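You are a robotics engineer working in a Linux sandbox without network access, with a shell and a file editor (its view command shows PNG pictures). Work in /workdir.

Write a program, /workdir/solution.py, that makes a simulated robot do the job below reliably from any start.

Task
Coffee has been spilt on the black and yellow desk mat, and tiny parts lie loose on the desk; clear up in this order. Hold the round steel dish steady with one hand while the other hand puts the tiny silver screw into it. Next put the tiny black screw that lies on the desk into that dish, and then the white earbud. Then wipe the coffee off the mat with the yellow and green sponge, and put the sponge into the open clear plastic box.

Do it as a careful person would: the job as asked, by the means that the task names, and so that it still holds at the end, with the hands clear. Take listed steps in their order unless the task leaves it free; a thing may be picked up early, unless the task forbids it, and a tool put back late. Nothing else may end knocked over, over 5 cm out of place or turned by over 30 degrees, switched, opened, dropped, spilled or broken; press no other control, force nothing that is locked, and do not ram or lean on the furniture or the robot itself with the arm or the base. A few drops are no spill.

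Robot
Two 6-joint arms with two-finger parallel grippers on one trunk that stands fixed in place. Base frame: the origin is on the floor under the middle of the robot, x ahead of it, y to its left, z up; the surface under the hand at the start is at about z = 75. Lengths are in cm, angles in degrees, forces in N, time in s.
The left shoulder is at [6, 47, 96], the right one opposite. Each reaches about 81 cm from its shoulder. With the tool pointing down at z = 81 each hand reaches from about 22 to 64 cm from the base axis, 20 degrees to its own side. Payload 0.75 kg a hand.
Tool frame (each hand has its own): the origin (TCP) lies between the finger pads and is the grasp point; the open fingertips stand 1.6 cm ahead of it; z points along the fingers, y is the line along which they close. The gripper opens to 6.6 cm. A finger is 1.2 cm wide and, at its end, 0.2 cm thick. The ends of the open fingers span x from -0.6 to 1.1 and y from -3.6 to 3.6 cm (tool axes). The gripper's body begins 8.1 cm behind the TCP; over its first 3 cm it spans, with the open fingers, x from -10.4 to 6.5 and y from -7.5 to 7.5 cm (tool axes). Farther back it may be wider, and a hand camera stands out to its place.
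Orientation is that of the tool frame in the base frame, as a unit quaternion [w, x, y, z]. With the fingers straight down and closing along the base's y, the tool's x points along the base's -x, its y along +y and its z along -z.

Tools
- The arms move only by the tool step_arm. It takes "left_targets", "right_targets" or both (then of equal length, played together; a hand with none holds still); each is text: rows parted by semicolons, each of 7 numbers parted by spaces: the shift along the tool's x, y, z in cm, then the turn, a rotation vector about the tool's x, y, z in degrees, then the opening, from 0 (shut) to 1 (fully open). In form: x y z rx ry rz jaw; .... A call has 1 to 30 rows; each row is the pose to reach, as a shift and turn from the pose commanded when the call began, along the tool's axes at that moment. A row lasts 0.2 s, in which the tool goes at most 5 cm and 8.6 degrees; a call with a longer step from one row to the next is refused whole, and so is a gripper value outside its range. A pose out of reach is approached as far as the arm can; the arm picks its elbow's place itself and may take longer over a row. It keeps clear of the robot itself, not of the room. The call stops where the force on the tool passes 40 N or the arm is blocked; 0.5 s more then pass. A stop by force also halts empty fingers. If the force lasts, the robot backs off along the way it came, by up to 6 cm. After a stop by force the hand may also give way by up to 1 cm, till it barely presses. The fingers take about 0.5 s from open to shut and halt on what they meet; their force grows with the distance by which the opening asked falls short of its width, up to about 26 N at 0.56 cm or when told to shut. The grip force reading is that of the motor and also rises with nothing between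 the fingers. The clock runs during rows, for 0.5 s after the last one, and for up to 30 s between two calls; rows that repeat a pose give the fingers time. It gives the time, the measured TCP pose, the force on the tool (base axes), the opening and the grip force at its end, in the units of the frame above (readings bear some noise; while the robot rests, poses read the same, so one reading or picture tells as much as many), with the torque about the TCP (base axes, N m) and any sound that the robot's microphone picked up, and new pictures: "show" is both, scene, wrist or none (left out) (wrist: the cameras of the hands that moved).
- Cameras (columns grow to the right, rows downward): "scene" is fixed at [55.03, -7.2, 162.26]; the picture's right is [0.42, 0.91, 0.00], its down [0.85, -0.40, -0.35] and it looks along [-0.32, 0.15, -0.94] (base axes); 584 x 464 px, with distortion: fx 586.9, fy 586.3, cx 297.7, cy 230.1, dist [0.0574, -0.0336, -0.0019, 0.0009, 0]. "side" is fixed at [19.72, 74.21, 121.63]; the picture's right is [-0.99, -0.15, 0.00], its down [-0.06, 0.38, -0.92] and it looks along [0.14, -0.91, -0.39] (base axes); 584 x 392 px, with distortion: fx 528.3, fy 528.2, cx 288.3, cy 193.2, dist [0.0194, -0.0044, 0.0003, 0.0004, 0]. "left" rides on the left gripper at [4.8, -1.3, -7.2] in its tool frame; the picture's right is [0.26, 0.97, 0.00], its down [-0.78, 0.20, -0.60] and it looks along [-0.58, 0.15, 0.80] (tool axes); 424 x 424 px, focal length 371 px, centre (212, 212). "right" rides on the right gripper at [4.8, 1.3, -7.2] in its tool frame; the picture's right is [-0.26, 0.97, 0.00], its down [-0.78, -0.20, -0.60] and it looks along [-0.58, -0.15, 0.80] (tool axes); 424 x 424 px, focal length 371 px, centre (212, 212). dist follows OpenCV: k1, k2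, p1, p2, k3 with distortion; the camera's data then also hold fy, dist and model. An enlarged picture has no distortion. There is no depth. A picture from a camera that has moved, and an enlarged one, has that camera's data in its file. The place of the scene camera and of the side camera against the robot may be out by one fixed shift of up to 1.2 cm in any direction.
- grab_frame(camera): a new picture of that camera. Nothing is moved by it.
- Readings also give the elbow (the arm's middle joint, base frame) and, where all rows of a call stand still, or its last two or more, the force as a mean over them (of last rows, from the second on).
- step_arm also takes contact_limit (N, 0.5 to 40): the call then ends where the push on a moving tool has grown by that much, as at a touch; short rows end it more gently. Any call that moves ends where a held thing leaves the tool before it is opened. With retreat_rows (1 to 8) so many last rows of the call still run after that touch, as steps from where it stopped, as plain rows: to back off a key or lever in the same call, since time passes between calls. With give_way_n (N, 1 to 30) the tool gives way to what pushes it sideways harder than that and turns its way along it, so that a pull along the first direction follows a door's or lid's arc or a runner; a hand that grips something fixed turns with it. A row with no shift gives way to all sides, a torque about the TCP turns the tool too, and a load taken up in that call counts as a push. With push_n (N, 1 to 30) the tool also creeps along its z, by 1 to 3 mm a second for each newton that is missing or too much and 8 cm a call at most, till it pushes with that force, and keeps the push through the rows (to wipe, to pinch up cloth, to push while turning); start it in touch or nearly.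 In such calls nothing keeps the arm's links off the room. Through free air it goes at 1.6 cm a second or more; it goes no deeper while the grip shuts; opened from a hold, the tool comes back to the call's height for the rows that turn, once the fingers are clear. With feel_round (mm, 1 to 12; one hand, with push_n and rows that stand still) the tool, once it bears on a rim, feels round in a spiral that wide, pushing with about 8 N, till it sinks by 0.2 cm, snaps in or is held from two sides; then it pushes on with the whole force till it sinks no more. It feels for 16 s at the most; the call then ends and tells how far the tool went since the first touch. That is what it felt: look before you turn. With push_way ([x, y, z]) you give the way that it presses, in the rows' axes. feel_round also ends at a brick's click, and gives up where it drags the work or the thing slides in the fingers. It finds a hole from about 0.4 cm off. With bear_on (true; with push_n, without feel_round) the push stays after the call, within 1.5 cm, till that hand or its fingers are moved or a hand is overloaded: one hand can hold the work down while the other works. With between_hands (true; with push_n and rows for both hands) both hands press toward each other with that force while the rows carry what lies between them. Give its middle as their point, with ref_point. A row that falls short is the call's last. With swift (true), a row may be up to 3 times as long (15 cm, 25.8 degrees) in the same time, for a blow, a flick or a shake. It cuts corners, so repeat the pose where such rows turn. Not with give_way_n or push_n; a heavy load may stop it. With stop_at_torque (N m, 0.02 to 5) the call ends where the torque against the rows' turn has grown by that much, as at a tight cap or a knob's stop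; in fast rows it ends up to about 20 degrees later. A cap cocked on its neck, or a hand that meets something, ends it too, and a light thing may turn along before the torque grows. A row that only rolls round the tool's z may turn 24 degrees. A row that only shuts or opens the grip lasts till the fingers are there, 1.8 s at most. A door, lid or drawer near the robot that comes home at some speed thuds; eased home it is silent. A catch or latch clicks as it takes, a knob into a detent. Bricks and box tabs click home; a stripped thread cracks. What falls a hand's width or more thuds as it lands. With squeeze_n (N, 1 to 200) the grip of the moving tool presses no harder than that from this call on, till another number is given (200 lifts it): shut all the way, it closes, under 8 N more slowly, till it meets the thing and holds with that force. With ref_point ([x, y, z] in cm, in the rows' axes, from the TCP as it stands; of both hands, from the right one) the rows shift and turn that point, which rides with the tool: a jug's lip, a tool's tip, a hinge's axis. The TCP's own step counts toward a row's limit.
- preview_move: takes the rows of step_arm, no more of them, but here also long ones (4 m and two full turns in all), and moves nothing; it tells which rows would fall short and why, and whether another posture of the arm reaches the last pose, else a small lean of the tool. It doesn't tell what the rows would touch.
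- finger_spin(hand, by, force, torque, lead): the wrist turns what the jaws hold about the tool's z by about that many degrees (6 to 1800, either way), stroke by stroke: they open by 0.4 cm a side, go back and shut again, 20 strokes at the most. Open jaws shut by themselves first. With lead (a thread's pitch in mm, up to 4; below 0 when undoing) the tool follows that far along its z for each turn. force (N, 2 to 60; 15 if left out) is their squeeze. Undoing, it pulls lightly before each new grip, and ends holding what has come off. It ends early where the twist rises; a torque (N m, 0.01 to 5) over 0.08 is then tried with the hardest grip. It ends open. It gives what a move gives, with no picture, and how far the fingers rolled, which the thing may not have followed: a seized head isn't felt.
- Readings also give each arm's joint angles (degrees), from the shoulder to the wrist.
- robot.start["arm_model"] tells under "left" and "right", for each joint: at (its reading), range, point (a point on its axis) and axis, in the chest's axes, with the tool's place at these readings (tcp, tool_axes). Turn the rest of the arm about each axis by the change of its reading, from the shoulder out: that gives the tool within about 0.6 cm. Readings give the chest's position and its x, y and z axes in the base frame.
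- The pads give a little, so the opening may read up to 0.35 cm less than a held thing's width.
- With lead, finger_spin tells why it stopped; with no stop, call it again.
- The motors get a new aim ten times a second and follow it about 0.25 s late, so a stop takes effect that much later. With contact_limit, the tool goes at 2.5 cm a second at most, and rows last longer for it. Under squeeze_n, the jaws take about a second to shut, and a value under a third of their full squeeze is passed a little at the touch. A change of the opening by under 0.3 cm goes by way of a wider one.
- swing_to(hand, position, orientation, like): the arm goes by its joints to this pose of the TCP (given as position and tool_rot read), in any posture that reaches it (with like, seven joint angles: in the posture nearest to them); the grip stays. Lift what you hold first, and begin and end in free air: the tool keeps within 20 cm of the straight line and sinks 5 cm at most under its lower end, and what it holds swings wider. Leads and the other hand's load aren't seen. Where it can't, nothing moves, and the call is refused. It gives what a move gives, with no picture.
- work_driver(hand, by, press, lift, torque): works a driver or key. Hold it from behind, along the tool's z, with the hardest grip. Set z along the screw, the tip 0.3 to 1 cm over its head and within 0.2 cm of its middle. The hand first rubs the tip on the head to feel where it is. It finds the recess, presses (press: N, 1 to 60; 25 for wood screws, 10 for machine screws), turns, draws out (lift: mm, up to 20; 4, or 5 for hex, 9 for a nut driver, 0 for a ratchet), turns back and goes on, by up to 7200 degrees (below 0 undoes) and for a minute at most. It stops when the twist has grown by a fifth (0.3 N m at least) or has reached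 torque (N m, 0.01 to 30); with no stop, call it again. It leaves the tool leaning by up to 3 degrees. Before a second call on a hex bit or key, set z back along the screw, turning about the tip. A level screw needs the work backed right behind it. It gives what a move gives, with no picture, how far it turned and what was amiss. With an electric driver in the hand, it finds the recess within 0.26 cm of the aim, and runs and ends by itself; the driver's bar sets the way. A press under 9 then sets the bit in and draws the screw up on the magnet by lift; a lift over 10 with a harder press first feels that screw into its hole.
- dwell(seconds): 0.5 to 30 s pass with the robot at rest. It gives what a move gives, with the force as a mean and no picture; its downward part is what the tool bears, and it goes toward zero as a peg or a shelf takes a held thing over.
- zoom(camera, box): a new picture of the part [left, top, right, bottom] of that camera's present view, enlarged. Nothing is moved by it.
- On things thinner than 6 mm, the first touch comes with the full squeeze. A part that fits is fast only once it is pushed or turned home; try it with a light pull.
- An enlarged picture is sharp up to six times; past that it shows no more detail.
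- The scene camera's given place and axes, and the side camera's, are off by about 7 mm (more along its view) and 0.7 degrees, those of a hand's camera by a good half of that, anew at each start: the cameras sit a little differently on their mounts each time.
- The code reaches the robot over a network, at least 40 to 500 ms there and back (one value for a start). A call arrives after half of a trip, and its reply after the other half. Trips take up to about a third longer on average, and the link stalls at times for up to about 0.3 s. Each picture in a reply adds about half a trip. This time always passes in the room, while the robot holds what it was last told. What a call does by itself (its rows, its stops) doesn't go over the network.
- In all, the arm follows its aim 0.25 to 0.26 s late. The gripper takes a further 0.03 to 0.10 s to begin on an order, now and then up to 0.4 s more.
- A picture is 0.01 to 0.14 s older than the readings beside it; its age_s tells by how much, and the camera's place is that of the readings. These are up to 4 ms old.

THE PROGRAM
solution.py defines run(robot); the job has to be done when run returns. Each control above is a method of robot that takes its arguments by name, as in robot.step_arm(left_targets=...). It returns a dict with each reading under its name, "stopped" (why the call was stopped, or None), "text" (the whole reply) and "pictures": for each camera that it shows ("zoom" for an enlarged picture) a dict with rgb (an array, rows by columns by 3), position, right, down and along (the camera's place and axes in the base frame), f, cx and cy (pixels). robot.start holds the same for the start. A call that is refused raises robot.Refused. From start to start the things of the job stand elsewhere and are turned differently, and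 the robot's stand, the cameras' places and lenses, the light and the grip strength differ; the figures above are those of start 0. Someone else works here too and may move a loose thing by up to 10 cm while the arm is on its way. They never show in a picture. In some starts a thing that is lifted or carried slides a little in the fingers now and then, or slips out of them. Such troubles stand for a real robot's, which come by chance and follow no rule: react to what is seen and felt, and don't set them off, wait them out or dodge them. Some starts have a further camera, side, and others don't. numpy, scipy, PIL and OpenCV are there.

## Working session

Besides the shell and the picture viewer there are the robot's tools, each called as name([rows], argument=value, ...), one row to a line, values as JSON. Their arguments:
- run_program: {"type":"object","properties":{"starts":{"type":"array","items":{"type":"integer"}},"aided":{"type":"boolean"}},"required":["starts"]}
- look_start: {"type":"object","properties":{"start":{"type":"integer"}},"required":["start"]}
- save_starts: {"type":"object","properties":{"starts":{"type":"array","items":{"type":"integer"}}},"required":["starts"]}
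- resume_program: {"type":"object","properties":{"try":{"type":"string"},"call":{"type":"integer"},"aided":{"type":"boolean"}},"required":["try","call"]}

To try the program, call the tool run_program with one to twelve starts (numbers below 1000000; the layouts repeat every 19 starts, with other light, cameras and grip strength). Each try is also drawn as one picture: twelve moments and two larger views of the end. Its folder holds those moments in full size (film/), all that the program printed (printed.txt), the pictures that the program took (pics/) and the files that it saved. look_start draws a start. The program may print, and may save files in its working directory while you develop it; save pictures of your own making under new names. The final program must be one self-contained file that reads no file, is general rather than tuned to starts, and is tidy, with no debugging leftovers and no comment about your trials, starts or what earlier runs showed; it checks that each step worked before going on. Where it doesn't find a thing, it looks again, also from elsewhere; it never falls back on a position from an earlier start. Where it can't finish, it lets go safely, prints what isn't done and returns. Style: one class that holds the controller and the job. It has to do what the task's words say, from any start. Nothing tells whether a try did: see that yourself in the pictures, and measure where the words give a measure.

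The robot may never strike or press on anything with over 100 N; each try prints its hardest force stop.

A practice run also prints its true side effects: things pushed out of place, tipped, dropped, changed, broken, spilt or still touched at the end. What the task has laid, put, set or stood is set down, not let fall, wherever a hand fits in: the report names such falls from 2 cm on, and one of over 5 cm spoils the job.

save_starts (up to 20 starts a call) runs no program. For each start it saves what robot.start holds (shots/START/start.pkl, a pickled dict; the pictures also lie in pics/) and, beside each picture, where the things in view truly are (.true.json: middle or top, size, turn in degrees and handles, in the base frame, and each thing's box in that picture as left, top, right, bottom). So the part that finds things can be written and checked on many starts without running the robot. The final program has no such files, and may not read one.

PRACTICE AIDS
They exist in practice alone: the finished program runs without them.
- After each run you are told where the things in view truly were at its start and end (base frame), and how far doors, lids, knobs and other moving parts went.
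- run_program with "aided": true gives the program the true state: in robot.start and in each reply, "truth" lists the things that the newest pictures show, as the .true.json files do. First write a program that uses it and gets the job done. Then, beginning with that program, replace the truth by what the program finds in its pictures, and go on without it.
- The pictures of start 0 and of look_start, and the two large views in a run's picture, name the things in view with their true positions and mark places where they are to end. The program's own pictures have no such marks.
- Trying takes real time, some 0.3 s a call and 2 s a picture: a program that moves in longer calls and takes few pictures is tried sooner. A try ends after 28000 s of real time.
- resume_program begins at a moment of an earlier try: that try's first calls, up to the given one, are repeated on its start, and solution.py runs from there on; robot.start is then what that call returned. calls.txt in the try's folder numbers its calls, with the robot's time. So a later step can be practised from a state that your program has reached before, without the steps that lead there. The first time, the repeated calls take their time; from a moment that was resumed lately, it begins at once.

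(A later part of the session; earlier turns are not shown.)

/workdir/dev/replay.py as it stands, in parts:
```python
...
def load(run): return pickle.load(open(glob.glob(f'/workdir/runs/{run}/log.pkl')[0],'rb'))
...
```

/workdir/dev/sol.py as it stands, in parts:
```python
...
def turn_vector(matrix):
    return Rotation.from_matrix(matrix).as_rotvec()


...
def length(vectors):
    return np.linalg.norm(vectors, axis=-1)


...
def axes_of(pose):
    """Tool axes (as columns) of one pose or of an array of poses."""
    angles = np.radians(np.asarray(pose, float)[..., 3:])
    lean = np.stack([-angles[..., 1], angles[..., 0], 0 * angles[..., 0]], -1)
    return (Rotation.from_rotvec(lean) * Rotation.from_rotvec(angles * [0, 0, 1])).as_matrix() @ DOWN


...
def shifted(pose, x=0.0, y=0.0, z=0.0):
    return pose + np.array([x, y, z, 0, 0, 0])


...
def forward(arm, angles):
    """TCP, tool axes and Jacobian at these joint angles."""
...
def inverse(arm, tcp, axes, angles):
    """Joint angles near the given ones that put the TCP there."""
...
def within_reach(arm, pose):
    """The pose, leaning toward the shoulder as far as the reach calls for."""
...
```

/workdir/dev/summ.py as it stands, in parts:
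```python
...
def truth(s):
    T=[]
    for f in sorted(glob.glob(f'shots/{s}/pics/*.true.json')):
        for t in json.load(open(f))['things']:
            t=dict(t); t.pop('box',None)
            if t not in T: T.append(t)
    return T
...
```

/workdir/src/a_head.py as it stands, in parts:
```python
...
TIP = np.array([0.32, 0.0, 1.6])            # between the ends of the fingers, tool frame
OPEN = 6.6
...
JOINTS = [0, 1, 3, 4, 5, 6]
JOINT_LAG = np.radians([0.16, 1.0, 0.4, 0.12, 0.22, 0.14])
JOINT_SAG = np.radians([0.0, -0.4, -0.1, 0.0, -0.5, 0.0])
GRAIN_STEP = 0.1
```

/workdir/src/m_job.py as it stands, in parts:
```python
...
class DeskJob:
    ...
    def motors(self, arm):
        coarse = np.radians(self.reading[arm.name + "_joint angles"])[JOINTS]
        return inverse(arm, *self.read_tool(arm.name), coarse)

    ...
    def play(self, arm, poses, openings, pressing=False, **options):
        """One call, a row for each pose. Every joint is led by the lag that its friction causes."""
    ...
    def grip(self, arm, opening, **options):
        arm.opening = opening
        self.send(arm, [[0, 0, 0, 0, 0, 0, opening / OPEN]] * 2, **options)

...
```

```bash
cd /workdir; cat src/m_job.py; cat dev/tail_log.py dev/tail_survey.py dev/replay.py dev/build.py
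```

```text
# ---------------------------------------------------------------- controller and job

class DeskJob:
    def __init__(self, robot):
        self.robot = robot
        self.reading = robot.start
        self.left, self.right = self.arms = [self.make_arm("left", 1), self.make_arm("right", -1)]
        self.scene = make_view(robot.start["pictures"]["scene"])
        self.things = {}

    # -------- arm state

    def make_arm(self, name, side):
        model, chest = self.reading["arm_model"][name], np.array(self.reading["chest position"])
        axis, point = np.array(model["axis"])[JOINTS], np.array(model["point"])[JOINTS] + chest
        tcp, axes = self.read_tool(name)
        camera = make_view(self.reading["pictures"][name])
        at = np.radians(model["at"])[JOINTS]
        return SimpleNamespace(
            name=name, side=side, at=at, axis=axis / length(axis)[:, None], point=point, shoulder=point[1],
            tcp=model["tcp"] + chest, tool_axes=squared_up(np.transpose(model["tool_axes"])),
            camera_place=(camera.place - tcp) @ axes, camera_axes=axes.T @ camera.axes,
            offset=np.zeros(6), aim=at.copy(), lag=JOINT_LAG.copy(), opening=OPEN, easy_yaw=-45.0 * side,
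            home=np.array([28.0, 48.0 * side, 101.0, 0.0, 0.0, -20.0 * side]))

    def read_tool(self, name):
        w, x, y, z = self.reading[name + "_tool_rot"]
        return np.array(self.reading[name + "_position"], float), Rotation.from_quat([x, y, z, w]).as_matrix()

    def motors(self, arm):
        coarse = np.radians(self.reading[arm.name + "_joint angles"])[JOINTS]
        return inverse(arm, *self.read_tool(arm.name), coarse)

    def pose(self, arm):
        tcp, axes, _ = forward(arm, self.motors(arm) + arm.offset)
        return pose_from(tcp + axes @ TIP, axes, arm.easy_yaw)

    def width(self, arm):
        return self.reading[arm.name + "_grip_width"]

    def other(self, arm):
        return self.right if arm is self.left else self.left

    # -------- motion

    def play(self, arm, poses, openings, pressing=False, **options):
        """One call, a row for each pose. Every joint is led by the lag that its friction causes."""
        angles = first_angles = self.motors(arm)
        lead = first_lead = np.clip(arm.aim - angles, -arm.lag, arm.lag)
        origin, origin_axes, _ = forward(arm, (arm.aim if pressing else angles + lead) + JOINT_SAG)
        rows = []
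        for pose, opening in zip(poses, openings):
            axes = axes_of(pose)
            goal = inverse(arm, pose[:3] - axes @ TIP, axes, angles + arm.offset) - arm.offset
            lead = np.clip(lead + np.clip(12 * (goal - angles), -0.6 * arm.lag, 0.6 * arm.lag), -arm.lag, arm.lag)
            angles = goal
            tcp, axes, _ = forward(arm, angles + lead + JOINT_SAG)
            rows.append(np.r_[(tcp - origin) @ origin_axes, np.degrees(turn_vector(origin_axes.T @ axes)),
                              opening / OPEN])
        arm.aim, arm.opening = angles + lead, openings[-1]
        self.send(arm, rows, **options)
        if self.reading["stopped"]:
            arm.aim = self.motors(arm)
        elif np.abs(angles - first_angles).max() < 0.5 and poses[-1][2] > DESK + 4:
            reversal = np.trunc((lead - first_lead) / (1.5 * arm.lag))
            shortfall = (angles - self.motors(arm)) * reversal
            arm.lag = np.clip(arm.lag + 0.2 * shortfall, 0.5 * JOINT_LAG, 1.6 * JOINT_LAG)
        return not self.reading["stopped"]

    def send(self, arm, rows, **options):
        text = "; ".join(" ".join(f"{value:.4f}" for value in row) for row in rows)
        self.reading = self.robot.step_arm(**{arm.name + "_targets": text}, **options)

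    def move(self, arm, *path, speed=2.2, opening=None, **options):
        """Follow straight lines through the poses, easing in and out; speed is in cm a row."""
        path = np.array([self.pose(arm), *path])
        legs = np.diff(path, axis=0)
        efforts = np.maximum(length(legs[:, :3]) / speed, length(legs[:, 3:]) / min(5.0, 4 * speed))
        marks = np.r_[0, np.cumsum(efforts + 1e-6)]
        pace = np.cumsum(np.r_[0.1, 0.3, 0.6, np.ones(max(0, int(marks[-1]) - 1)), 0.6, 0.3, 0.1])
        poses = [within_reach(arm, [np.interp(time, marks, column) for column in path.T])
                 for time in pace / pace[-1] * marks[-1]]
        opening = arm.opening if opening is None else opening
        parts = np.array_split(poses, (len(poses) + 29) // 30)
        return all(self.play(arm, part, [opening] * len(part), **options) for part in parts)

    def grip(self, arm, opening, **options):
        arm.opening = opening
        self.send(arm, [[0, 0, 0, 0, 0, 0, opening / OPEN]] * 2, **options)

    # -------- cameras

    def hand_view(self, arm, box=None):
        """A picture from the hand's camera at its true place, with the fingers masked."""
        if box is None:
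            picture = self.robot.grab_frame(camera=arm.name)["pictures"][arm.name]
        else:
            picture = self.robot.zoom(camera=arm.name, box=box)["pictures"]["zoom"]
        view = changed(make_view(picture), place=arm.camera_place, axes=arm.camera_axes)
        for side, backs in product((-1, 1), ((0, 5), (5, 7), (7, 9))):
            corners = np.vstack([finger_section(side, self.width(arm), back) for back in backs])
            cv2.fillConvexPoly(view.clear, cv2.convexHull(project(view, corners).astype(np.int32)), 0)
        motors = self.motors(arm)
        view = changed(view, clear=cv2.erode(view.clear, disc(view.focal[0] / 90)), camera=arm.name, motors=motors)
        return self.placed(arm, view)

    @staticmethod
    def placed(arm, view):
        tcp, axes, _ = forward(arm, view.motors + arm.offset)
        return changed(view, place=tcp + axes @ arm.camera_place, axes=axes @ arm.camera_axes)

    def scene_view(self, box):
        view = make_view(self.robot.zoom(camera="scene", box=[int(edge) for edge in box])["pictures"]["zoom"])
        return changed(view, place=self.scene.place, axes=self.scene.axes, camera="scene")

    def scene_tiles(self, area=WORK_AREA):
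        """Enlarged, overlapping parts of the scene picture that cover the area."""
        size = np.array(self.scene.rgb.shape[1::-1])
        tile = (size + 50) // 3
        pixels = project(self.scene, at_level(grid_over(area, 1.0), DESK)).reshape(-1, 2)
        corners = [np.array(share) * (size - tile) for share in product((0, 0.5, 1), repeat=2)]
        return [self.scene_view([*corner, *(corner + tile)]) for corner in corners
                if np.all((pixels > corner + 8) & (pixels < corner + tile - 8), 1).sum() > 40]

    # -------- calibration

    def tour(self, arm):
        """Pictures of the arm's half of the desk from many sides."""
        views = []
        for stop in ((33, 30, 99, 0, 0, -10), (46, 26, 96, 0, -12, -100), (44, 17, 88, 12, 12, -125),
                     (33, 13, 98, 8, 0, -25), (40, 4, 92, -8, 14, -75), (32, 2, 92, 0, 12, -5),
                     (38, 9, 85, -18, 18, -40), (35, 15, 93, 0, 8, 55)):
            self.move(arm, np.array(stop, float) * [1, arm.side, 1, 1, arm.side, arm.side], opening=OPEN)
            self.reading = self.robot.dwell(seconds=0.5)
            views.append(self.hand_view(arm))
        self.move(arm, arm.home)
        return views

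    def calibrate(self, tiles, tours):
        """Fit joint offsets and camera places so that all views agree on the desk top."""
        grid = grid_over(WORK_AREA, GRAIN_STEP)
        textures, seen = zip(*(grain(tile, grid) for tile in tiles))
        reference = (np.sum(textures, 0) / np.maximum(np.sum(seen, 0), 1)).astype(np.float32)
        bare = np.any([wood_in(*plan_view(tile, grid, DESK)) for tile in tiles], 0)
        bare = cv2.blur(bare.astype(np.float32), (31, 31))
        mounts = [fit_fingertips(views, arm.camera_place, arm.camera_axes) for arm, views in zip(self.arms, tours)]
        matches = [[], []]
        for found, views in zip(matches, tours):
            for view in views:
                match = register(view, grid, reference)
                if match is not None:
                    rays, places = match
                    on_wood = sample(bare, (places - grid[0, 0])[:, ::-1] / GRAIN_STEP) > 0.5
                    found.append((view, rays, at_level(places, DESK) - self.scene.place, np.where(on_wood, DESK, MAT)))
        if min(map(len, matches)) < 3:
            return False
        spread = np.r_[[1.0] * 3, [0.012] * 3, ([0.02] * 3 + [0.04] * 3 + [0.02] * 3 + [0.005] * 3) * 2]

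        def fitted(arm, mount, values):
            twist = turn(values[9:])
            return dict(offset=values[:6], camera_axes=twist @ arm.camera_axes,
                        camera_place=TIP + twist @ (mount - TIP) + values[6:9])

        def landing(place, rays, levels):
            return place[:2] + rays[:, :2] * ((levels - place[2]) / rays[:, 2])[:, None]

        def misfit(scaled):
            values, gaps = scaled * spread, []
            for arm, mount, found, part in zip(self.arms, mounts, matches, values[6:].reshape(2, 12)):
                arm = changed(arm, **fitted(arm, mount, part))
                for view, rays, scene_rays, levels in found:
                    view = self.placed(arm, view)
                    gaps.append(landing(view.place, rays @ view.axes.T, levels)
                                - landing(self.scene.place + values[:3], scene_rays @ turn(values[3:6]).T, levels))
            gaps = np.concatenate(gaps).ravel()
            return np.r_[gaps / 0.12 / (1 + (gaps / 0.08) ** 2) ** 0.3, scaled]

        values = least_squares(misfit, np.zeros(len(spread))).x * spread
        self.scene = changed(self.scene, place=self.scene.place + values[:3], axes=turn(values[3:6]) @ self.scene.axes)
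        for arm, mount, part in zip(self.arms, mounts, values[6:].reshape(2, 12)):
            vars(arm).update(fitted(arm, mount, part))
        return True


import pickle, sys, traceback, zlib
class Logged:
    def __init__(s, r):
        s.r = r; s.start = r.start; s.Refused = r.Refused; s.log = [('start', {}, r.start)]
    def __getattr__(s, n):
        def f(**k):
            try: r = getattr(s.r, n)(**k)
            except s.Refused as e:
                s.log.append((n, k, {'refused': str(e)})); raise
            s.log.append((n, k, r)); return r
        return f
def run(robot):
    import builtins
    L = Logged(robot); out = open('out.txt', 'w'); old = builtins.print
    np.set_printoptions(precision=2, suppress=True, linewidth=170)
    def pr(*a, **k): old('[%d]' % (len(L.log) - 1), *a, file=out, flush=True)
    builtins.print = pr
    try: main(L)
    except Exception: pr(traceback.format_exc()); old('CRASH')
    finally:
        builtins.print = old; pickle.dump(L.log, open('log.pkl', 'wb'))
def main(robot):
    j=DeskJob(robot)
    for a in j.arms: j.move(a,a.home)
    tiles=j.scene_tiles(); tours=[j.tour(a) for a in j.arms]
    print(j.calibrate(tiles,tours))
    T=robot.start['truth']
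    for a in j.arms:
        for t in T:
            if t['name'] not in (('case screw','sponge','parts box') if a.side>0 else ('earbud','steel parts dish')): continue
            p=within_reach(a,[*t['centre'][:2],81.8+(t['name']=='parts box'),0,0,a.easy_yaw])
            j.move(a,at_height(p,90),opening=2 if t['name']=='case screw' else OPEN)
            for dz in (4,1.3,0):
                j.move(a,shifted(p,z=dz),speed=1); print('err',dz,j.pose(a)-within_reach(a,shifted(p,z=dz)),np.degrees(a.lag))
            j.hand_view(a)
            j.move(a,at_height(p,90))
        robot.grab_frame(camera='scene')
        j.move(a,a.home)
import pickle,glob,numpy as np,cv2,sys
np.set_printoptions(precision=2,suppress=True,linewidth=190)
def load(run): return pickle.load(open(glob.glob(f'/workdir/runs/{run}/log.pkl')[0],'rb'))
class End(BaseException): pass
class Fake:
    class Refused(Exception): pass
    def __init__(s,L,stop=10**9): s.L=L; s.start=L[0][2]; s.i=0; s.stop=stop
    def __getattr__(s,n):
        def f(**k):
            s.i+=1
            if s.i>=min(len(s.L),s.stop+1) or s.L[s.i][0]!=n: raise End(s.i,n)
            r=s.L[s.i][2]
            if 'refused' in r: raise s.Refused(r['refused'])
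            return r
        return f
def module(run):
    import types
    m=types.ModuleType('m'); exec(open(glob.glob(f'/workdir/runs/{run}/solution.py')[0]).read(),m.__dict__); return m
def save(n,im): cv2.imwrite('/workdir/view/'+n+'.png',np.clip(im[...,::-1] if im.ndim==3 else im,0,255).astype(np.uint8))
def mosaic(ims,cols,n='a'):
    ims=[np.dstack([i]*3) if i.ndim==2 else i for i in ims]
    h=max(i.shape[0] for i in ims); w=max(i.shape[1] for i in ims); cols=min(cols,len(ims))
    M=np.zeros((h*((len(ims)+cols-1)//cols),w*cols,3))
    for k,i in enumerate(ims): M[k//cols*h:k//cols*h+i.shape[0],k%cols*w:k%cols*w+i.shape[1]]=i
    save(n,M)
import glob,sys
src=''.join(open(f).read() for f in sorted(glob.glob('/workdir/src/[a-y]_*.py')))
open('/workdir/dev/sol.py','w').write(src)
for t in sys.argv[1:]: src+=open('/workdir/dev/'+t).read()
open('/workdir/solution.py','w').write(src)
```

```bash
cd /workdir; cat dev/t9.py; cat runs/007_start20/out.txt; ls runs/007_start20; tail -n 50 runs/007_start20/calls.txt | cut -c1-200 | head -20
```

```text
from replay import *
from sol import *
L=load(sys.argv[1]); j=DeskJob(Fake(L))
for a in j.arms:
    pc,Rc,_=forward(a,a.at+JOINT_SAG); Rc=DOWN; qp=qcp=a.at
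    for i,(n,k,r) in enumerate(L):
        if n=='step_arm' and a.name+'_targets' in k:
            rows=k[a.name+'_targets'].split(';'); row=np.array(rows[-1].split(),float)
            pc=pc+Rc@row[:3]; Rc=Rc@turn(np.radians(row[3:6]))
        elif not(n=='dwell'): continue
        j.reading=r; q=j.motors(a); qc=inverse(a,pc,Rc,q)
        if i>58 or (20<i<27 and a.side>0): print(i,n[:4],len(rows),'dc',np.degrees(qc-qcp),'dq',np.degrees(q-qp),'lead',np.degrees(qc-q))
        qp,qcp=q,qc
[59] True
[61] err 4 [-0.04 -0.17 -0.59  0.28 -0.14 -0.17] [0.16 1.   0.4  0.12 0.22 0.14]
[62] err 1.3 [ 0.01  0.1  -0.94  0.31 -0.57 -0.09] [0.16 0.79 0.34 0.12 0.22 0.14]
[63] err 0 [-0.32  0.24 -1.2   0.68 -0.96 -0.02] [0.14 0.79 0.34 0.12 0.22 0.14]
[67] err 4 [ 0.15  0.04  1.24 -1.03  1.08  0.38] [0.14 0.79 0.2  0.16 0.18 0.1 ]
[68] err 1.3 [ 0.05  0.12 -0.34 -0.01  0.01  0.03] [0.14 0.79 0.2  0.16 0.11 0.1 ]
[69] err 0 [-0.11  0.18 -0.25  0.36 -0.29  0.11] [0.14 0.79 0.2  0.16 0.12 0.1 ]
[73] err 4 [-0.02 -0.02  0.25 -0.46  0.64 -0.06] [0.14 1.25 0.2  0.16 0.11 0.07]
[74] err 1.3 [-0.2   0.13 -0.29  0.25  0.01  0.06] [0.14 1.25 0.2  0.16 0.11 0.07]
[75] err 0 [-0.23  0.22 -0.39  0.7  -0.7  -0.13] [0.14 1.25 0.2  0.16 0.21 0.07]
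[79] err 4 [ 0.05 -0.08 -0.61 -0.03 -0.27 -0.23] [0.12 1.23 0.2  0.16 0.22 0.07]
[80] err 1.3 [-0.26  0.15 -1.04  0.87 -0.61 -0.15] [0.12 1.23 0.27 0.16 0.22 0.07]
[81] err 0 [ 0.01 -0.01 -0.86  0.28 -0.14 -0.09] [0.12 1.23 0.27 0.16 0.13 0.07]
[87] err 4 [ 0.08  0.04  0.01 -0.01  0.27  0.04] [0.16 1.   0.52 0.12 0.31 0.14]
[88] err 1.3 [-0.09 -0.14 -0.26  0.    0.25  0.12] [0.16 1.   0.52 0.12 0.31 0.14]
[89] err 0 [-0.15 -0.19 -0.36  0.42  0.16 -0.11] [0.16 1.   0.52 0.12 0.31 0.15]
[93] err 4 [-0.03  0.03  0.33 -0.63 -0.51  0.05] [0.16 1.24 0.52 0.12 0.31 0.15]
[94] err 1.3 [-0.09 -0.19 -0.12  0.09 -0.14 -0.35] [0.11 1.24 0.52 0.12 0.24 0.15]
[95] err 0 [-0.13 -0.14 -0.22  0.17 -0.01 -0.32] [0.11 1.24 0.52 0.12 0.24 0.15]
calls.txt
film
film.png
log.pkl
out.txt
pics
printed.txt
solution.py
50 90.3 s step_arm
51 91.4 s dwell
52 91.5 s grab_frame
53 94.5 s step_arm
54 95.6 s dwell
55 95.7 s grab_frame
56 101.2 s step_arm
57 102.3 s dwell
58 102.4 s grab_frame
59 107.1 s step_arm
60 120.9 s step_arm
61 123.1 s step_arm
62 125.1 s step_arm
63 126.9 s step_arm
64 127.0 s grab_frame
65 129.5 s step_arm
66 131.9 s step_arm
67 134.3 s step_arm
68 136.5 s step_arm
69 138.3 s step_arm
```

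```bash
cd /workdir/dev; python3 t9.py 007_start20; python3 - <<'E'
from replay import *
L=load('007_start20')
print(L[62][2]['text'])
print(L[62][1])
E
```

```text
22 step 15 dc [  2.38  10.81  -2.48  -3.25 -28.4  -48.22] dq [  2.48   8.72  -2.23  -3.14 -28.14 -47.67] lead [ 0.13  0.48 -1.09 -0.32  0.05 -0.11]
23 dwel 15 dc [-0.  0. -0.  0.  0. -0.] dq [ 0.    0.02 -0.04  0.01  0.03 -0.09] lead [ 0.13  0.46 -1.05 -0.33  0.02 -0.02]
25 step 19 dc [ 6.22 -3.69  3.21  4.36  5.68 75.2 ] dq [ 6.31 -1.41  2.17  3.97  5.61 75.25] lead [ 0.04 -1.82 -0.01  0.06  0.09 -0.07]
26 dwel 19 dc [ 0.  0. -0. -0.  0.  0.] dq [ 0.05 -0.04  0.01 -0.01  0.03  0.05] lead [-0.   -1.78 -0.02  0.07  0.06 -0.12]
60 step 28 dc [ 57.68  77.46 -81.07  -4.05  -5.61  31.25] dq [ 58.69  76.73 -80.29  -4.51  -5.55  32.66] lead [ 0.04  0.4  -1.02 -0.05 -0.28 -0.23]
61 step 8 dc [-0.33  3.47  0.95  0.69 -2.37 -0.25] dq [-0.16  4.    0.29  0.83 -2.38 -0.37] lead [-0.13 -0.14 -0.36 -0.19 -0.27 -0.11]
62 step 7 dc [-0.09  3.25 -0.13 -0.24 -1.38  0.28] dq [-0.12  2.77  0.34 -0.23 -1.49 -0.  ] lead [-0.1   0.34 -0.83 -0.21 -0.16  0.17]
63 step 6 dc [ 0.31  1.09  0.68  0.24 -0.74  0.12] dq [ 0.16  1.15  0.7   0.06 -0.82  0.23] lead [ 0.06  0.28 -0.85 -0.02 -0.09  0.06]
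65 step 9 dc [-0.27 -9.54 -0.27  0.03  4.01 -0.28] dq [-0.14 -7.   -0.44  0.08  4.17 -0.22] lead [-0.08 -2.26 -0.69 -0.08 -0.24  0.  ]
66 step 9 dc [-8.49 -7.77 10.53 -0.05  6.46 -8.48] dq [-8.29 -8.36 10.85  0.12  5.69 -8.37] lead [-0.27 -1.67 -1.   -0.25  0.53 -0.11]
67 step 9 dc [-0.15  2.99  5.48 -0.18 -7.08  0.29] dq [-0.3   0.4   5.5  -0.15 -6.98  0.25] lead [-0.13  0.92 -1.02 -0.28  0.43 -0.07]
68 step 8 dc [ 0.26  3.33  1.91 -0.03 -3.7  -0.23] dq [ 0.03  3.5   1.87 -0.04 -3.89 -0.3 ] lead [ 0.1   0.74 -0.98 -0.27  0.62 -0.  ]
69 step 6 dc [ 0.12  0.86  0.83  0.07 -1.41  0.2 ] dq [ 0.05  0.91  0.67  0.06 -1.11  0.11] lead [ 0.17  0.68 -0.82 -0.26  0.32  0.08]
71 step 8 dc [ 0.1  -5.21 -9.54 -0.07 12.97 -0.22] dq [ 0.13 -2.56 -9.09  0.07 12.93 -0.23] lead [ 0.14 -1.97 -1.27 -0.41  0.36  0.09]
72 step 8 dc [ -5.75 -14.59  23.39  -0.02 -10.49  -5.38] dq [ -5.54 -14.55  21.99  -0.19  -9.67  -5.26] lead [-0.08 -2.01  0.12 -0.24 -0.46 -0.03]
73 step 9 dc [-0.03  4.78  4.91  0.29 -7.18 -0.01] dq [-0.05  2.07  5.62  0.28 -7.95 -0.21] lead [-0.05  0.7  -0.59 -0.23  0.32  0.17]
74 step 7 dc [ 0.26  2.78  1.56 -0.31 -3.4   0.19] dq [ 0.01  2.79  1.75 -0.03 -3.59  0.13] lead [ 0.2   0.69 -0.78 -0.51  0.51  0.23]
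75 step 6 dc [ 0.03  1.15  0.04 -0.19 -1.6   0.06] dq [ 0.06  1.64  0.   -0.29 -0.85 -0.  ] lead [ 0.18  0.21 -0.74 -0.41 -0.24  0.3 ]
77 step 8 dc [-0.14 -8.21 -6.62  0.33 12.23  0.04] dq [-0.01 -6.39 -6.14  0.13 11.74  0.12] lead [ 0.04 -1.61 -1.22 -0.22  0.26  0.22]
78 step 10 dc [ -3.41  20.8  -33.73   0.01   1.86  -3.58] dq [ -3.34  19.75 -34.43   0.19   2.59  -3.16] lead [-0.02 -0.57 -0.52 -0.41 -0.47 -0.2 ]
79 step 7 dc [ 0.27  3.11  1.32 -0.32 -1.72 -0.2 ] dq [ 0.15  2.72  1.36 -0.5  -2.29 -0.28] lead [ 0.1  -0.18 -0.56 -0.23  0.1  -0.13]
80 step 7 dc [-0.28  3.59 -0.77  0.31 -0.43  0.15] dq [-0.09  3.01 -0.06  0.28 -0.52 -0.05] lead [-0.09  0.41 -1.27 -0.2   0.19  0.07]
81 step 6 dc [-0.03  1.24 -0.32 -0.23 -1.12  0.12] dq [-0.05  1.35 -0.46  0.05 -1.15  0.  ] lead [-0.08  0.29 -1.13 -0.47  0.21  0.19]
83 step 8 dc [ 0.3  -9.61  0.89 -0.11  3.11  0.13] dq [ 0.05 -7.23  0.2  -0.27  3.54 -0.01] lead [ 0.17 -2.09 -0.44 -0.3  -0.23  0.32]
85 step 26 dc [-38.89 -75.78  81.32   0.55   6.12 -13.67] dq [-39.47 -77.61  81.24   0.92   5.53 -14.14] lead [ 0.75 -0.27 -0.37 -0.67  0.35  0.79]
59 step 20 dc [ -47.02  -38.45   25.67   -6.02   18.62 -120.14] dq [ -47.78  -38.6    25.58   -5.44   18.83 -120.84] lead [ 0.73 -1.29 -0.76 -0.69  0.15  1.02]
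86 step 24 dc [ 44.44  65.24 -60.12   0.46  -3.35  20.31] dq [ 44.99  63.16 -59.33   0.16  -3.96  21.15] lead [ 0.18  0.78 -1.55 -0.39  0.76  0.18]
87 step 9 dc [-0.36  1.97  5.32  0.08 -6.81 -0.17] dq [-0.07  2.45  3.64 -0.12 -5.8  -0.12] lead [-0.12  0.29  0.12 -0.19 -0.24  0.13]
88 step 7 dc [-0.07  1.77  2.76  0.21 -4.37 -0.06] dq [-0.03  1.48  3.22  0.02 -4.7  -0.1 ] lead [-0.16  0.58 -0.34  0.    0.09  0.17]
89 step 6 dc [-0.03  0.99  0.82  0.2  -1.79  0.28] dq [-0.14  1.14  0.74  0.36 -1.63 -0.04] lead [-0.05  0.44 -0.26 -0.17 -0.08  0.49]
91 step 8 dc [ 0.34 -6.69 -8.7  -0.24 12.97  0.05] dq [ 0.18 -3.8  -8.29 -0.05 12.81  0.28] lead [ 0.11 -2.45 -0.67 -0.36  0.07  0.27]
92 step 11 dc [ -7.51 -27.3   43.11  -0.05 -16.64  -7.45] dq [ -7.41 -27.93  42.28  -0.09 -16.19  -7.65] lead [ 0.01 -1.82  0.16 -0.32 -0.37  0.46]
93 step 9 dc [ 0.29  6.18  3.71 -0.03 -7.57  0.31] dq [ 0.11  3.8   4.16  0.05 -8.07  0.11] lead [ 0.19  0.57 -0.29 -0.4   0.13  0.66]
94 step 8 dc [-0.29  3.67  1.75 -0.09 -4.59  0.08] dq [-0.27  3.57  1.68  0.14 -4.44  0.04] lead [ 0.18  0.67 -0.21 -0.62 -0.02  0.69]
95 step 6 dc [ 0.24  1.64  0.68 -0.23 -2.09  0.04] dq [ 0.13  1.71  0.58 -0.08 -2.16  0.14] lead [ 0.28  0.6  -0.12 -0.77  0.05  0.59]
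97 step 8 dc [  0.25 -10.51  -7.09  -0.05  14.54  -0.37] dq [ 0.18 -8.3  -6.21 -0.46 14.34 -0.11] lead [ 0.36 -1.61 -1.   -0.36  0.25  0.33]
99 step 17 dc [-36.69 -37.35  18.03   0.37  19.02 -11.63] dq [-37.28 -37.8   17.76   0.63  19.15 -12.57] lead [ 0.95 -1.16 -0.73 -0.62  0.12  1.27]
time_s: 125.1
left_position: [41.77, -1.83, 83.9]
left_tool_rot: [0.069, 0.396, 0.916, -0.007]
left_force: [-4.4, 5.1, 3.0]
left_torque: [0.24, 0.28, 0.02]
left_grip_width: 2.0
left_grasp_force: 0.1
left_joint angles: [54.9, 56.4, 0.0, 41.2, -3.5, 75.3, 8.8]
left_elbow: [22.32, 23.89, 107.6]
right_position: [28.24, -48.15, 103.37]
right_tool_rot: [0.012, -0.174, 0.985, 0.003]
right_force: [5.2, 0.7, -1.3]
right_torque: [-0.02, -0.03, 0.0]
right_grip_width: 6.6
right_grasp_force: 0.1
right_joint angles: [-3.5, -26.5, 0.0, 120.7, 0.6, 84.7, -23.7]
right_elbow: [-2.09, -46.48, 125.48]
left joints allow a turn about the tool's z of: [180.0, -160.0]
chest position: [-0.0, 0.01, 96.02]
chest axes: [[1.0, 0.0, 0.0], [0.0, 1.0, 0.0], [0.0, 0.0, 1.0]]
{'left_targets': '-0.1262 0.0208 -0.3866 0.0512 -0.6407 -0.0215 0.3030; -0.0046 0.0318 0.3122 -0.0913 -0.1529 -0.0751 0.3030; 0.1693 0.0305 1.2187 -0.2110 0.4910 -0.1226 0.3030; 0.4134 0.0408 2.4017 -0.3776 1.3264 -0.1226 0.3030; 0.7038 0.0625 3.1329 -0.4638 1.8025 -0.0889 0.3030; 0.6288 0.0600 3.2233 -0.4653 1.7087 -0.1096 0.3030; 0.6054 0.0595 3.2534 -0.4670 1.6843 -0.1168 0.3030'}
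```

```bash
cd /workdir; python3 - <<'E'
import re
s=open('src/m_job.py').read()
a=s.index('    def play(self'); b=s.index('    def grip(self')
new='''    def play(self, arm, goals, free=True, **options):
        """One call, a row for each set of joint angles. Every joint is led by the lag that its friction causes."""
        angles = self.motors(arm)
        lead = arm.aim - angles
        origin, origin_axes, _ = forward(arm, arm.aim + JOINT_SAG)
        rows = []
        for goal in goals:
            wanted = np.clip(lead + 12 * (goal - angles), -JOINT_LAG, JOINT_LAG)
            lead = lead + np.clip(wanted - lead, -0.7 * JOINT_LAG - 0.3 * abs(lead), 0.7 * JOINT_LAG + 0.3 * abs(lead))
            angles = goal
            tcp, axes, _ = forward(arm, angles + lead + JOINT_SAG)
            rows.append(np.r_[(tcp - origin) @ origin_axes, np.degrees(turn_vector(origin_axes.T @ axes)),
                              arm.opening / OPEN])
        self.send(arm, rows, **options)
        reached = self.motors(arm)
        arm.aim = angles + lead
        if self.reading["stopped"]:
            arm.aim = reached
        elif free:
            arm.aim = reached + np.clip(lead + 0.25 * (angles - reached), -1.2 * JOINT_LAG, 1.2 * JOINT_LAG)
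        return not self.reading["stopped"]

    def send(self, arm, rows, **options):
        text = "; ".join(" ".join(f"{value:.4f}" for value in row) for row in rows)
        self.reading = self.robot.step_arm(**{arm.name + "_targets": text}, **options)

    def move(self, arm, *path, speed=2.2, opening=None, **options):
        """Follow straight lines through the poses, easing in and out; speed is in cm a row."""
        here, knots, marks = self.pose(arm), [self.motors(arm)], [0.0]
        for pose in path:
            way, twist = length((pose - here).reshape(2, 3))
            count = int(max(way / 5, twist / 12)) + 1
            for knot in np.linspace(here, pose, count + 1)[1:]:
                knot = within_reach(arm, knot)
                axes = axes_of(knot)
                knots.append(inverse(arm, knot[:3] - axes @ TIP, axes, knots[-1] + arm.offset) - arm.offset)
                marks.append(marks[-1] + max(way / speed, twist / min(5.0, 4 * speed), 1e-3) / count)
            here = pose
        pace = np.cumsum(np.r_[0.1, 0.3, 0.6, np.ones(max(0, int(marks[-1]) - 1)), 0.6, 0.3, 0.1])
        goals = np.transpose([np.interp(pace / pace[-1] * marks[-1], marks, joint) for joint in np.transpose(knots)])
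        arm.opening = arm.opening if opening is None else opening
        return all(self.play(arm, part, **options) for part in np.array_split(goals, (len(goals) + 29) // 30))

'''
s=s[:a]+new+s[b:]
s=s.replace("aim=at.copy(), lag=JOINT_LAG.copy(), ","aim=at.copy(), ")
open('src/m_job.py','w').write(s)
s=open('src/a_head.py').read()
s=s.replace("[0.16, 1.0, 0.4, 0.12, 0.22, 0.14]","[0.13, 1.2, 0.4, 0.1, 0.25, 0.1]").replace("[0.0, -0.4, -0.1, 0.0, -0.5, 0.0]","[0.0, -0.6, -0.3, 0.0, -0.2, 0.0]")
open('src/a_head.py','w').write(s)
E
cat > dev/tail_desc.py <<'E'
def main(robot):
    j=DeskJob(robot); rng=np.random.default_rng(int(robot.start['left_position'][0]*100))
    for a in j.arms: j.move(a,a.home)
    for a in j.arms:
        for k in range(12):
            p=within_reach(a,[rng.uniform(31,46),a.side*rng.uniform(-6,25),85,*rng.normal(0,5,2),a.easy_yaw+rng.uniform(-90,90)])
            p[3:5]=within_reach(a,shifted(p,z=5))[3:5]
            j.move(a,shifted(p,z=9)); e=[j.pose(a)-within_reach(a,shifted(p,z=9))]
            for dz in (5,1.3,0):
                j.move(a,shifted(p,z=dz),speed=1); e.append(j.pose(a)-within_reach(a,shifted(p,z=dz)))
                if dz==5: p[:2]+=rng.normal(0,.15,2); p[5]+=rng.normal(0,4)
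            print(' '.join('%.2f'%v for v in np.array(e)[:,:3].ravel()))
            j.move(a,shifted(p,z=9))
        j.move(a,a.home)
E
cd dev; python3 build.py tail_log.py tail_desc.py
```

```text
(no output)
```

run_program(starts=[0,1,3], aided=true)

```text
start 0: the program ran to its end; ended at 332 s after 125 calls; force stops 0; side effects: sponge was laid on the spill, not wiped over it; picture: runs/008_start0/film.png
truly, at the start (base frame, cm): steel parts dish middle [35.8, -5.2, 77.1], turned -88.0 degrees; case screw middle [32.3, 5.0, 75.3], turned -10.0 degrees; parts dish top [35.8, -5.2, 76.4], turned -88.0 degrees; case screw middle [45.9, 0.1, 75.3], turned -25.0 degrees; earbud middle [48.0, -6.5, 76.1], turned -28.0 degrees; sponge middle [37.9, 14.1, 76.6]; screw tub top [50.0, 11.0, 75.4], turned -90.0 degrees; parts box middle [50.0, 11.0, 78.0], turned -90.0 degrees; soldering iron middle [62.2, -7.8, 78.8], turned -90.0 degrees; iron stand middle [62.2, -8.2, 77.3], turned -90.0 degrees; circuit board middle [60.6, -23.2, 76.0], turned -86.0 degrees; video adapter cover middle [34.3, 42.9, 77.6], turned -37.0 degrees; soldering station switch middle [68.7, 4.6, 82.0], turned to -0.0 degrees (shut 0.0, open 44.0); circuit board middle [60.6, -32.2, 76.0], turned -114.0 degrees; opened home computer middle [45.3, 51.0, 78.9], turned -37.0 degrees; temperature dial middle [68.8, 6.6, 78.1], turned to 0.0 degrees (shut 0.0, open 270.0)
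truly, at the end (base frame, cm): steel parts dish middle [35.8, -5.2, 77.1], turned -88.0 degrees; case screw middle [32.3, 5.0, 75.3], turned -10.0 degrees; parts dish top [35.8, -5.2, 76.4], turned -88.0 degrees; case screw middle [45.9, 0.1, 75.3], turned -25.0 degrees; earbud middle [48.0, -6.5, 76.1], turned -28.0 degrees; sponge middle [37.9, 14.1, 76.6]; screw tub top [50.0, 11.0, 75.4], turned -90.0 degrees; video adapter cover middle [34.3, 42.9, 77.6], turned -37.0 degrees; opened home computer middle [45.3, 51.0, 78.9], turned -37.0 degrees; desk mat middle [49.9, 65.0, 75.1], turned -90.0 degrees; memory chip middle [57.9, -48.9, 75.3], turned -102.0 degrees; memory chip middle [58.4, -43.8, 75.3], turned -66.0 degrees; solder wick middle [59.5, -38.5, 75.4], turned -115.0 degrees; memory chip middle [62.2, -46.2, 75.3], turned -128.0 degrees
truly, parts that move: soldering station switch turns from 0 (shut) to 44 (open) degrees: -0 at the start, -0 to -0 on the way, -0 at the end; temperature dial turns from 0 (shut) to 270 (open) degrees: 0 at the start, 0 to 0 on the way, 0 at the end; right key slides from 0 (shut) to 4 (open) mm: -0 at the start, -0 to -0 on the way, -0 at the end; fume fan switch turns from 0 (shut) to 44 (open) degrees: -0 at the start, -0 to -0 on the way, -0 at the end

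start 1: the program ran to its end; ended at 344 s after 125 calls; force stops 0; side effects: sponge was laid on the spill, not wiped over it; picture: runs/008_start1/film.png
truly, at the start (base frame, cm): steel parts dish middle [45.0, -12.1, 77.1], turned -92.0 degrees; case screw middle [41.7, -1.5, 75.3], turned 115.0 degrees; parts dish top [45.0, -12.1, 76.4], turned -92.0 degrees; case screw middle [44.4, 8.4, 75.3], turned -78.0 degrees; earbud middle [38.0, -25.0, 76.1], turned -45.0 degrees; sponge middle [43.8, 15.7, 76.6]; screw tub top [55.0, 11.0, 75.4], turned -90.0 degrees; parts box middle [55.0, 11.0, 78.0], turned -90.0 degrees; video adapter cover middle [39.3, 42.9, 77.6], turned -37.0 degrees; soldering iron middle [67.2, -7.8, 78.8], turned -90.0 degrees; circuit board middle [65.6, -23.2, 76.0], turned -86.0 degrees; iron stand middle [67.2, -8.3, 77.3], turned -90.0 degrees; circuit board middle [65.6, -32.2, 76.0], turned -114.0 degrees; opened home computer middle [50.3, 51.0, 78.9], turned -37.0 degrees
truly, at the end (base frame, cm): steel parts dish middle [45.0, -12.1, 77.1], turned -92.0 degrees; case screw middle [41.7, -1.5, 75.3], turned 115.0 degrees; parts dish top [45.0, -12.1, 76.4], turned -92.0 degrees; case screw middle [44.4, 8.4, 75.3], turned -78.0 degrees; earbud middle [38.0, -25.0, 76.1], turned -45.0 degrees; sponge middle [43.8, 15.7, 76.6]; screw tub top [55.0, 11.0, 75.4], turned -90.0 degrees; video adapter cover middle [39.3, 42.9, 77.6], turned -37.0 degrees; opened home computer middle [50.3, 51.0, 78.9], turned -37.0 degrees; desk mat middle [54.9, 65.0, 75.1], turned -90.0 degrees; memory chip middle [62.9, -48.9, 75.3], turned -102.0 degrees; memory chip middle [63.4, -43.8, 75.3], turned -66.0 degrees
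truly, parts that move: soldering station switch turns from 0 (shut) to 44 (open) degrees: -0 at the start, -0 to -0 on the way, -0 at the end; temperature dial turns from 0 (shut) to 270 (open) degrees: 0 at the start, 0 to 0 on the way, 0 at the end; right key slides from 0 (shut) to 4 (open) mm: -0 at the start, -0 to -0 on the way, -0 at the end; down key slides from 0 (shut) to 4 (open) mm: -0 at the start, -0 to -0 on the way, -0 at the end

start 3: the program ran to its end; ended at 359 s after 126 calls; force stops 0; side effects: sponge was laid on the spill, not wiped over it; picture: runs/008_start3/film.png
truly, at the start (base frame, cm): steel parts dish middle [41.0, 1.0, 77.1], turned -90.0 degrees; case screw middle [34.9, 10.5, 75.3], turned 150.0 degrees; parts dish top [41.0, 1.0, 76.4], turned -90.0 degrees; case screw middle [41.8, 12.3, 75.3], turned -38.0 degrees; earbud middle [37.8, -12.5, 76.1], turned 61.0 degrees; sponge middle [36.6, 18.9, 76.6]; screw tub top [50.0, 16.0, 75.4], turned -90.0 degrees; video adapter cover middle [34.3, 47.9, 77.6], turned -37.0 degrees; parts box middle [50.0, 16.0, 78.0], turned -90.0 degrees; opened home computer middle [45.3, 56.0, 78.9], turned -37.0 degrees; soldering iron middle [62.2, -2.8, 78.8], turned -90.0 degrees; iron stand middle [62.2, -3.2, 77.3], turned -90.0 degrees; soldering station switch middle [68.7, 9.6, 82.0], turned to -0.0 degrees (shut 0.0, open 44.0); iron cord middle [69.7, 20.1, 75.5]; right key middle [73.6, 37.5, 77.6], slid to -0.0 (shut 0.0, open 0.4); circuit board middle [60.6, -18.2, 76.0], turned -86.0 degrees
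truly, at the end (base frame, cm): steel parts dish middle [41.0, 1.0, 77.1], turned -90.0 degrees; case screw middle [34.9, 10.5, 75.3], turned 150.0 degrees; parts dish top [41.0, 1.0, 76.4], turned -90.0 degrees; case screw middle [41.8, 12.3, 75.3], turned -38.0 degrees; earbud middle [37.8, -12.5, 76.1], turned 61.0 degrees; sponge middle [36.6, 18.9, 76.6]; screw tub top [50.0, 16.0, 75.4], turned -90.0 degrees; video adapter cover middle [34.3, 47.9, 77.6], turned -37.0 degrees; opened home computer middle [45.3, 56.0, 78.9], turned -37.0 degrees; memory chip middle [57.9, -43.9, 75.3], turned -102.0 degrees; desk mat middle [49.9, 70.0, 75.1], turned -90.0 degrees; memory chip middle [58.4, -38.8, 75.3], turned -66.0 degrees; tester bay spring middle [61.6, -64.0, 78.4], slid to -0.0 (shut 0.0, open 0.4); memory chip middle [62.2, -41.2, 75.3], turned -128.0 degrees; solder wick middle [59.5, -33.5, 75.4], turned -115.0 degrees
truly, parts that move: soldering station switch turns from 0 (shut) to 44 (open) degrees: -0 at the start, -0 to -0 on the way, -0 at the end; right key slides from 0 (shut) to 4 (open) mm: -0 at the start, -0 to -0 on the way, -0 at the end; temperature dial turns from 0 (shut) to 270 (open) degrees: 0 at the start, 0 to 0 on the way, 0 at the end; tester bay spring slides from 0 (shut) to 4 (open) mm: -0 at the start, -0 to -0 on the way, -0 at the end
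```

```bash
cd /workdir; cat > dev/e1.py <<'E'
import numpy as np,glob,sys
np.set_printoptions(precision=2,suppress=True,linewidth=190)
for f in sorted(glob.glob(f'/workdir/runs/{sys.argv[1]}_*/out.txt')):
    E=np.array([l.split()[1:] for l in open(f)],float)
    print(f,'\n rms',np.sqrt((E**2).mean(0)),'\n max',abs(E).max(0),'\n mean',E.mean(0))
E
python3 dev/e1.py 008
```

```text
/workdir/runs/008_start0/out.txt 
 rms [0.1  0.1  0.49 0.08 0.1  0.17 0.07 0.09 0.15 0.05 0.05 0.08] 
 max [0.26 0.24 1.22 0.17 0.23 0.44 0.16 0.26 0.42 0.15 0.12 0.21] 
 mean [ 0.02 -0.02 -0.13  0.   -0.   -0.06 -0.03  0.02 -0.06 -0.    0.02  0.02]
/workdir/runs/008_start1/out.txt 
 rms [0.1  0.09 0.44 0.09 0.13 0.21 0.08 0.08 0.12 0.06 0.08 0.12] 
 max [0.22 0.17 1.05 0.23 0.31 0.47 0.15 0.18 0.36 0.12 0.22 0.32] 
 mean [ 0.    0.02 -0.08  0.02 -0.   -0.04 -0.03 -0.01 -0.02 -0.    0.01  0.02]
/workdir/runs/008_start3/out.txt 
 rms [0.12 0.11 0.51 0.07 0.1  0.18 0.05 0.07 0.11 0.06 0.06 0.09] 
 max [0.3  0.26 1.56 0.17 0.25 0.35 0.15 0.13 0.26 0.13 0.13 0.18] 
 mean [-0.02  0.05 -0.1   0.   -0.03 -0.11  0.01 -0.01  0.01 -0.03 -0.01 -0.  ]
```

```bash
cd /workdir/dev; cat summ.py; python3 - <<'E'
from summ import truth
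for s in range(19):
    T=truth(s)
    T=T if isinstance(T,list) else list(T.values())
    print(s,[ {k:v for k,v in t.items() if k not in('box','name')} for t in T if t['name']=='sponge'])
E
```

```text
import json,glob,pickle,sys
import numpy as np
def truth(s):
    T=[]
    for f in sorted(glob.glob(f'shots/{s}/pics/*.true.json')):
        for t in json.load(open(f))['things']:
            t=dict(t); t.pop('box',None)
            if t not in T: T.append(t)
    return T
if __name__=='__main__':
  for s in range(20):
    st=pickle.load(open(f'shots/{s}/start.pkl','rb'))
    print('==',s,list(st['pictures']),st['left_position'],st['right_position'],st['pictures']['scene']['position'],st['pictures']['scene']['f'], st['chest position'])
    for t in truth(s):
        if t['name'] in('steel parts dish','case screw','earbud','sponge','parts box','opened home computer','iron stand'):
            print('  ',t['name'],t['centre'],t.get('size'),t.get('yaw'),t.get('tilt'),t.get('foot_top_z'),t.get('corners',''))
    print('   others',sorted(set(t['name'] for t in truth(s))))
0 []
1 []
2 []
3 []
4 []
5 []
6 []
7 []
8 []
9 []
10 []
11 []
12 []
13 []
14 []
15 []
16 []
17 []
18 []
```

```bash
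cd /workdir; sed -i "s#f'shots/#f'/workdir/shots/#g" dev/summ.py; cd dev; python3 - <<'E'
from summ import truth
for s in range(19):
    T=truth(s)
    print(s,[ {k:v for k,v in t.items() if k not in('box','name')} for t in T if t['name']=='sponge'])
for t in truth(0):
    if t['name'] in('steel parts dish','case screw','earbud','parts box','screw tub','parts dish'): print(t)
E
```

```text
0 [{'centre': [37.9, 14.1, 76.6], 'corners': [[42.7, 11.7, 77.9], [41.9, 17.7, 76.7], [33.1, 16.5, 75.3], [33.9, 10.5, 76.7]], 'top_z': 78.2}]
1 [{'centre': [43.8, 15.7, 76.6], 'corners': [[48.7, 13.4, 75.3], [47.8, 19.3, 76.7], [38.9, 18.0, 77.9], [39.8, 12.1, 75.3]], 'top_z': 78.2}]
2 [{'centre': [39.2, 13.9, 76.6], 'corners': [[43.4, 10.5, 76.7], [40.7, 19.1, 77.9], [35.0, 17.3, 75.3], [37.7, 8.7, 75.3]], 'top_z': 78.2}]
3 [{'centre': [36.6, 18.9, 76.6], 'corners': [[40.8, 15.5, 76.7], [38.2, 24.1, 77.9], [32.4, 22.3, 75.3], [35.0, 13.7, 75.3]], 'top_z': 78.2}]
4 [{'centre': [38.1, 13.4, 76.6], 'corners': [[42.2, 9.9, 75.3], [39.8, 18.5, 76.7], [34.0, 16.9, 75.3], [36.4, 8.3, 75.3]], 'top_z': 78.2}]
5 [{'centre': [38.9, 19.6, 76.6], 'corners': [[43.6, 16.9, 75.3], [43.2, 22.9, 75.3], [34.3, 22.3, 76.7], [34.6, 16.3, 75.3]], 'top_z': 78.2}]
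6 [{'centre': [37.3, 14.7, 76.6], 'corners': [[42.5, 16.1, 75.3], [34.0, 18.9, 77.9], [32.1, 13.3, 75.3], [40.6, 10.5, 75.3]], 'top_z': 78.2}]
7 [{'centre': [35.1, 14.2, 76.6], 'corners': [[40.5, 14.6, 75.3], [32.7, 19.0, 76.7], [29.7, 13.8, 75.3], [37.6, 9.4, 75.3]], 'top_z': 78.2}]
8 [{'centre': [35.0, 13.1, 76.6], 'corners': [[40.4, 13.5, 75.3], [32.6, 17.9, 75.3], [29.6, 12.7, 75.3], [37.4, 8.3, 76.7]], 'top_z': 78.2}]
9 [{'centre': [34.0, 15.2, 76.6], 'corners': [[38.7, 17.8, 76.7], [29.8, 18.5, 77.9], [29.3, 12.5, 76.7], [38.2, 11.9, 75.3]], 'top_z': 78.2}]
10 [{'centre': [36.2, 13.1, 76.6], 'corners': [[40.0, 9.3, 75.3], [38.3, 18.1, 75.3], [32.4, 16.9, 76.7], [34.1, 8.1, 77.9]], 'top_z': 78.2}]
11 [{'centre': [36.5, 13.1, 76.6], 'corners': [[41.1, 10.3, 77.9], [40.9, 16.2, 75.3], [31.9, 15.9, 75.3], [32.1, 9.9, 76.7]], 'top_z': 78.2}]
12 [{'centre': [43.4, 19.4, 76.6], 'corners': [[46.5, 23.8, 75.3], [40.5, 24.0, 75.3], [40.3, 15.0, 76.7], [46.3, 14.8, 75.3]], 'top_z': 78.2}]
13 [{'centre': [38.9, 15.2, 76.6], 'corners': [[43.3, 12.2, 77.9], [43.4, 18.1, 75.3], [34.5, 18.2, 75.3], [34.4, 12.3, 76.7]], 'top_z': 78.2}]
14 [{'centre': [36.0, 13.6, 76.6], 'corners': [[41.0, 15.6, 75.3], [36.0, 19.0, 76.7], [31.0, 11.6, 77.9], [36.0, 8.2, 76.7]], 'top_z': 78.2}]
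15 [{'centre': [41.9, 18.4, 76.6], 'corners': [[45.8, 22.1, 75.3], [39.9, 23.4, 76.7], [38.0, 14.7, 77.9], [43.9, 13.4, 75.3]], 'top_z': 78.2}]
16 [{'centre': [36.0, 20.0, 76.6], 'corners': [[40.5, 17.0, 77.9], [40.5, 23.0, 75.3], [31.5, 23.0, 75.3], [31.5, 17.0, 75.3]], 'top_z': 78.2}]
17 [{'centre': [43.2, 8.1, 76.6], 'corners': [[47.8, 10.9, 75.3], [38.8, 11.2, 75.3], [38.6, 5.2, 75.3], [47.6, 4.9, 76.7]], 'top_z': 78.2}]
18 [{'centre': [34.8, 13.7, 76.6], 'corners': [[39.6, 16.1, 76.7], [34.4, 19.1, 75.3], [30.0, 11.3, 75.3], [35.2, 8.3, 75.3]], 'top_z': 78.2}]
{'name': 'steel parts dish', 'centre': [35.8, -5.2, 77.1], 'size': [15.0, 14.6, 4.2], 'yaw': -88.0, 'tilt': 0, 'foot_top_z': [75.0, 79.2]}
{'name': 'case screw', 'centre': [32.3, 5.0, 75.3], 'size': [1.6, 0.6, 0.6], 'yaw': -10.0, 'tilt': 1, 'foot_top_z': [75.0, 75.7]}
{'name': 'parts dish', 'top': [35.8, -5.2, 76.4], 'size': [9.4, 9.4], 'yaw': -88.0}
{'name': 'case screw', 'centre': [45.9, 0.1, 75.3], 'size': [1.6, 0.6, 0.6], 'yaw': -25.0, 'tilt': 1, 'foot_top_z': [75.0, 75.7]}
{'name': 'earbud', 'centre': [48.0, -6.5, 76.1], 'size': [2.4, 2.6, 2.2], 'yaw': -28.0, 'tilt': 0, 'foot_top_z': [75.0, 77.1]}
{'name': 'screw tub', 'top': [50.0, 11.0, 75.4], 'size': [13.0, 5.8], 'yaw': -90.0}
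{'name': 'parts box', 'centre': [50.0, 11.0, 78.0], 'size': [16.2, 9.0, 6.1], 'yaw': -90.0, 'tilt': 0, 'foot_top_z': [75.0, 81.1]}
```

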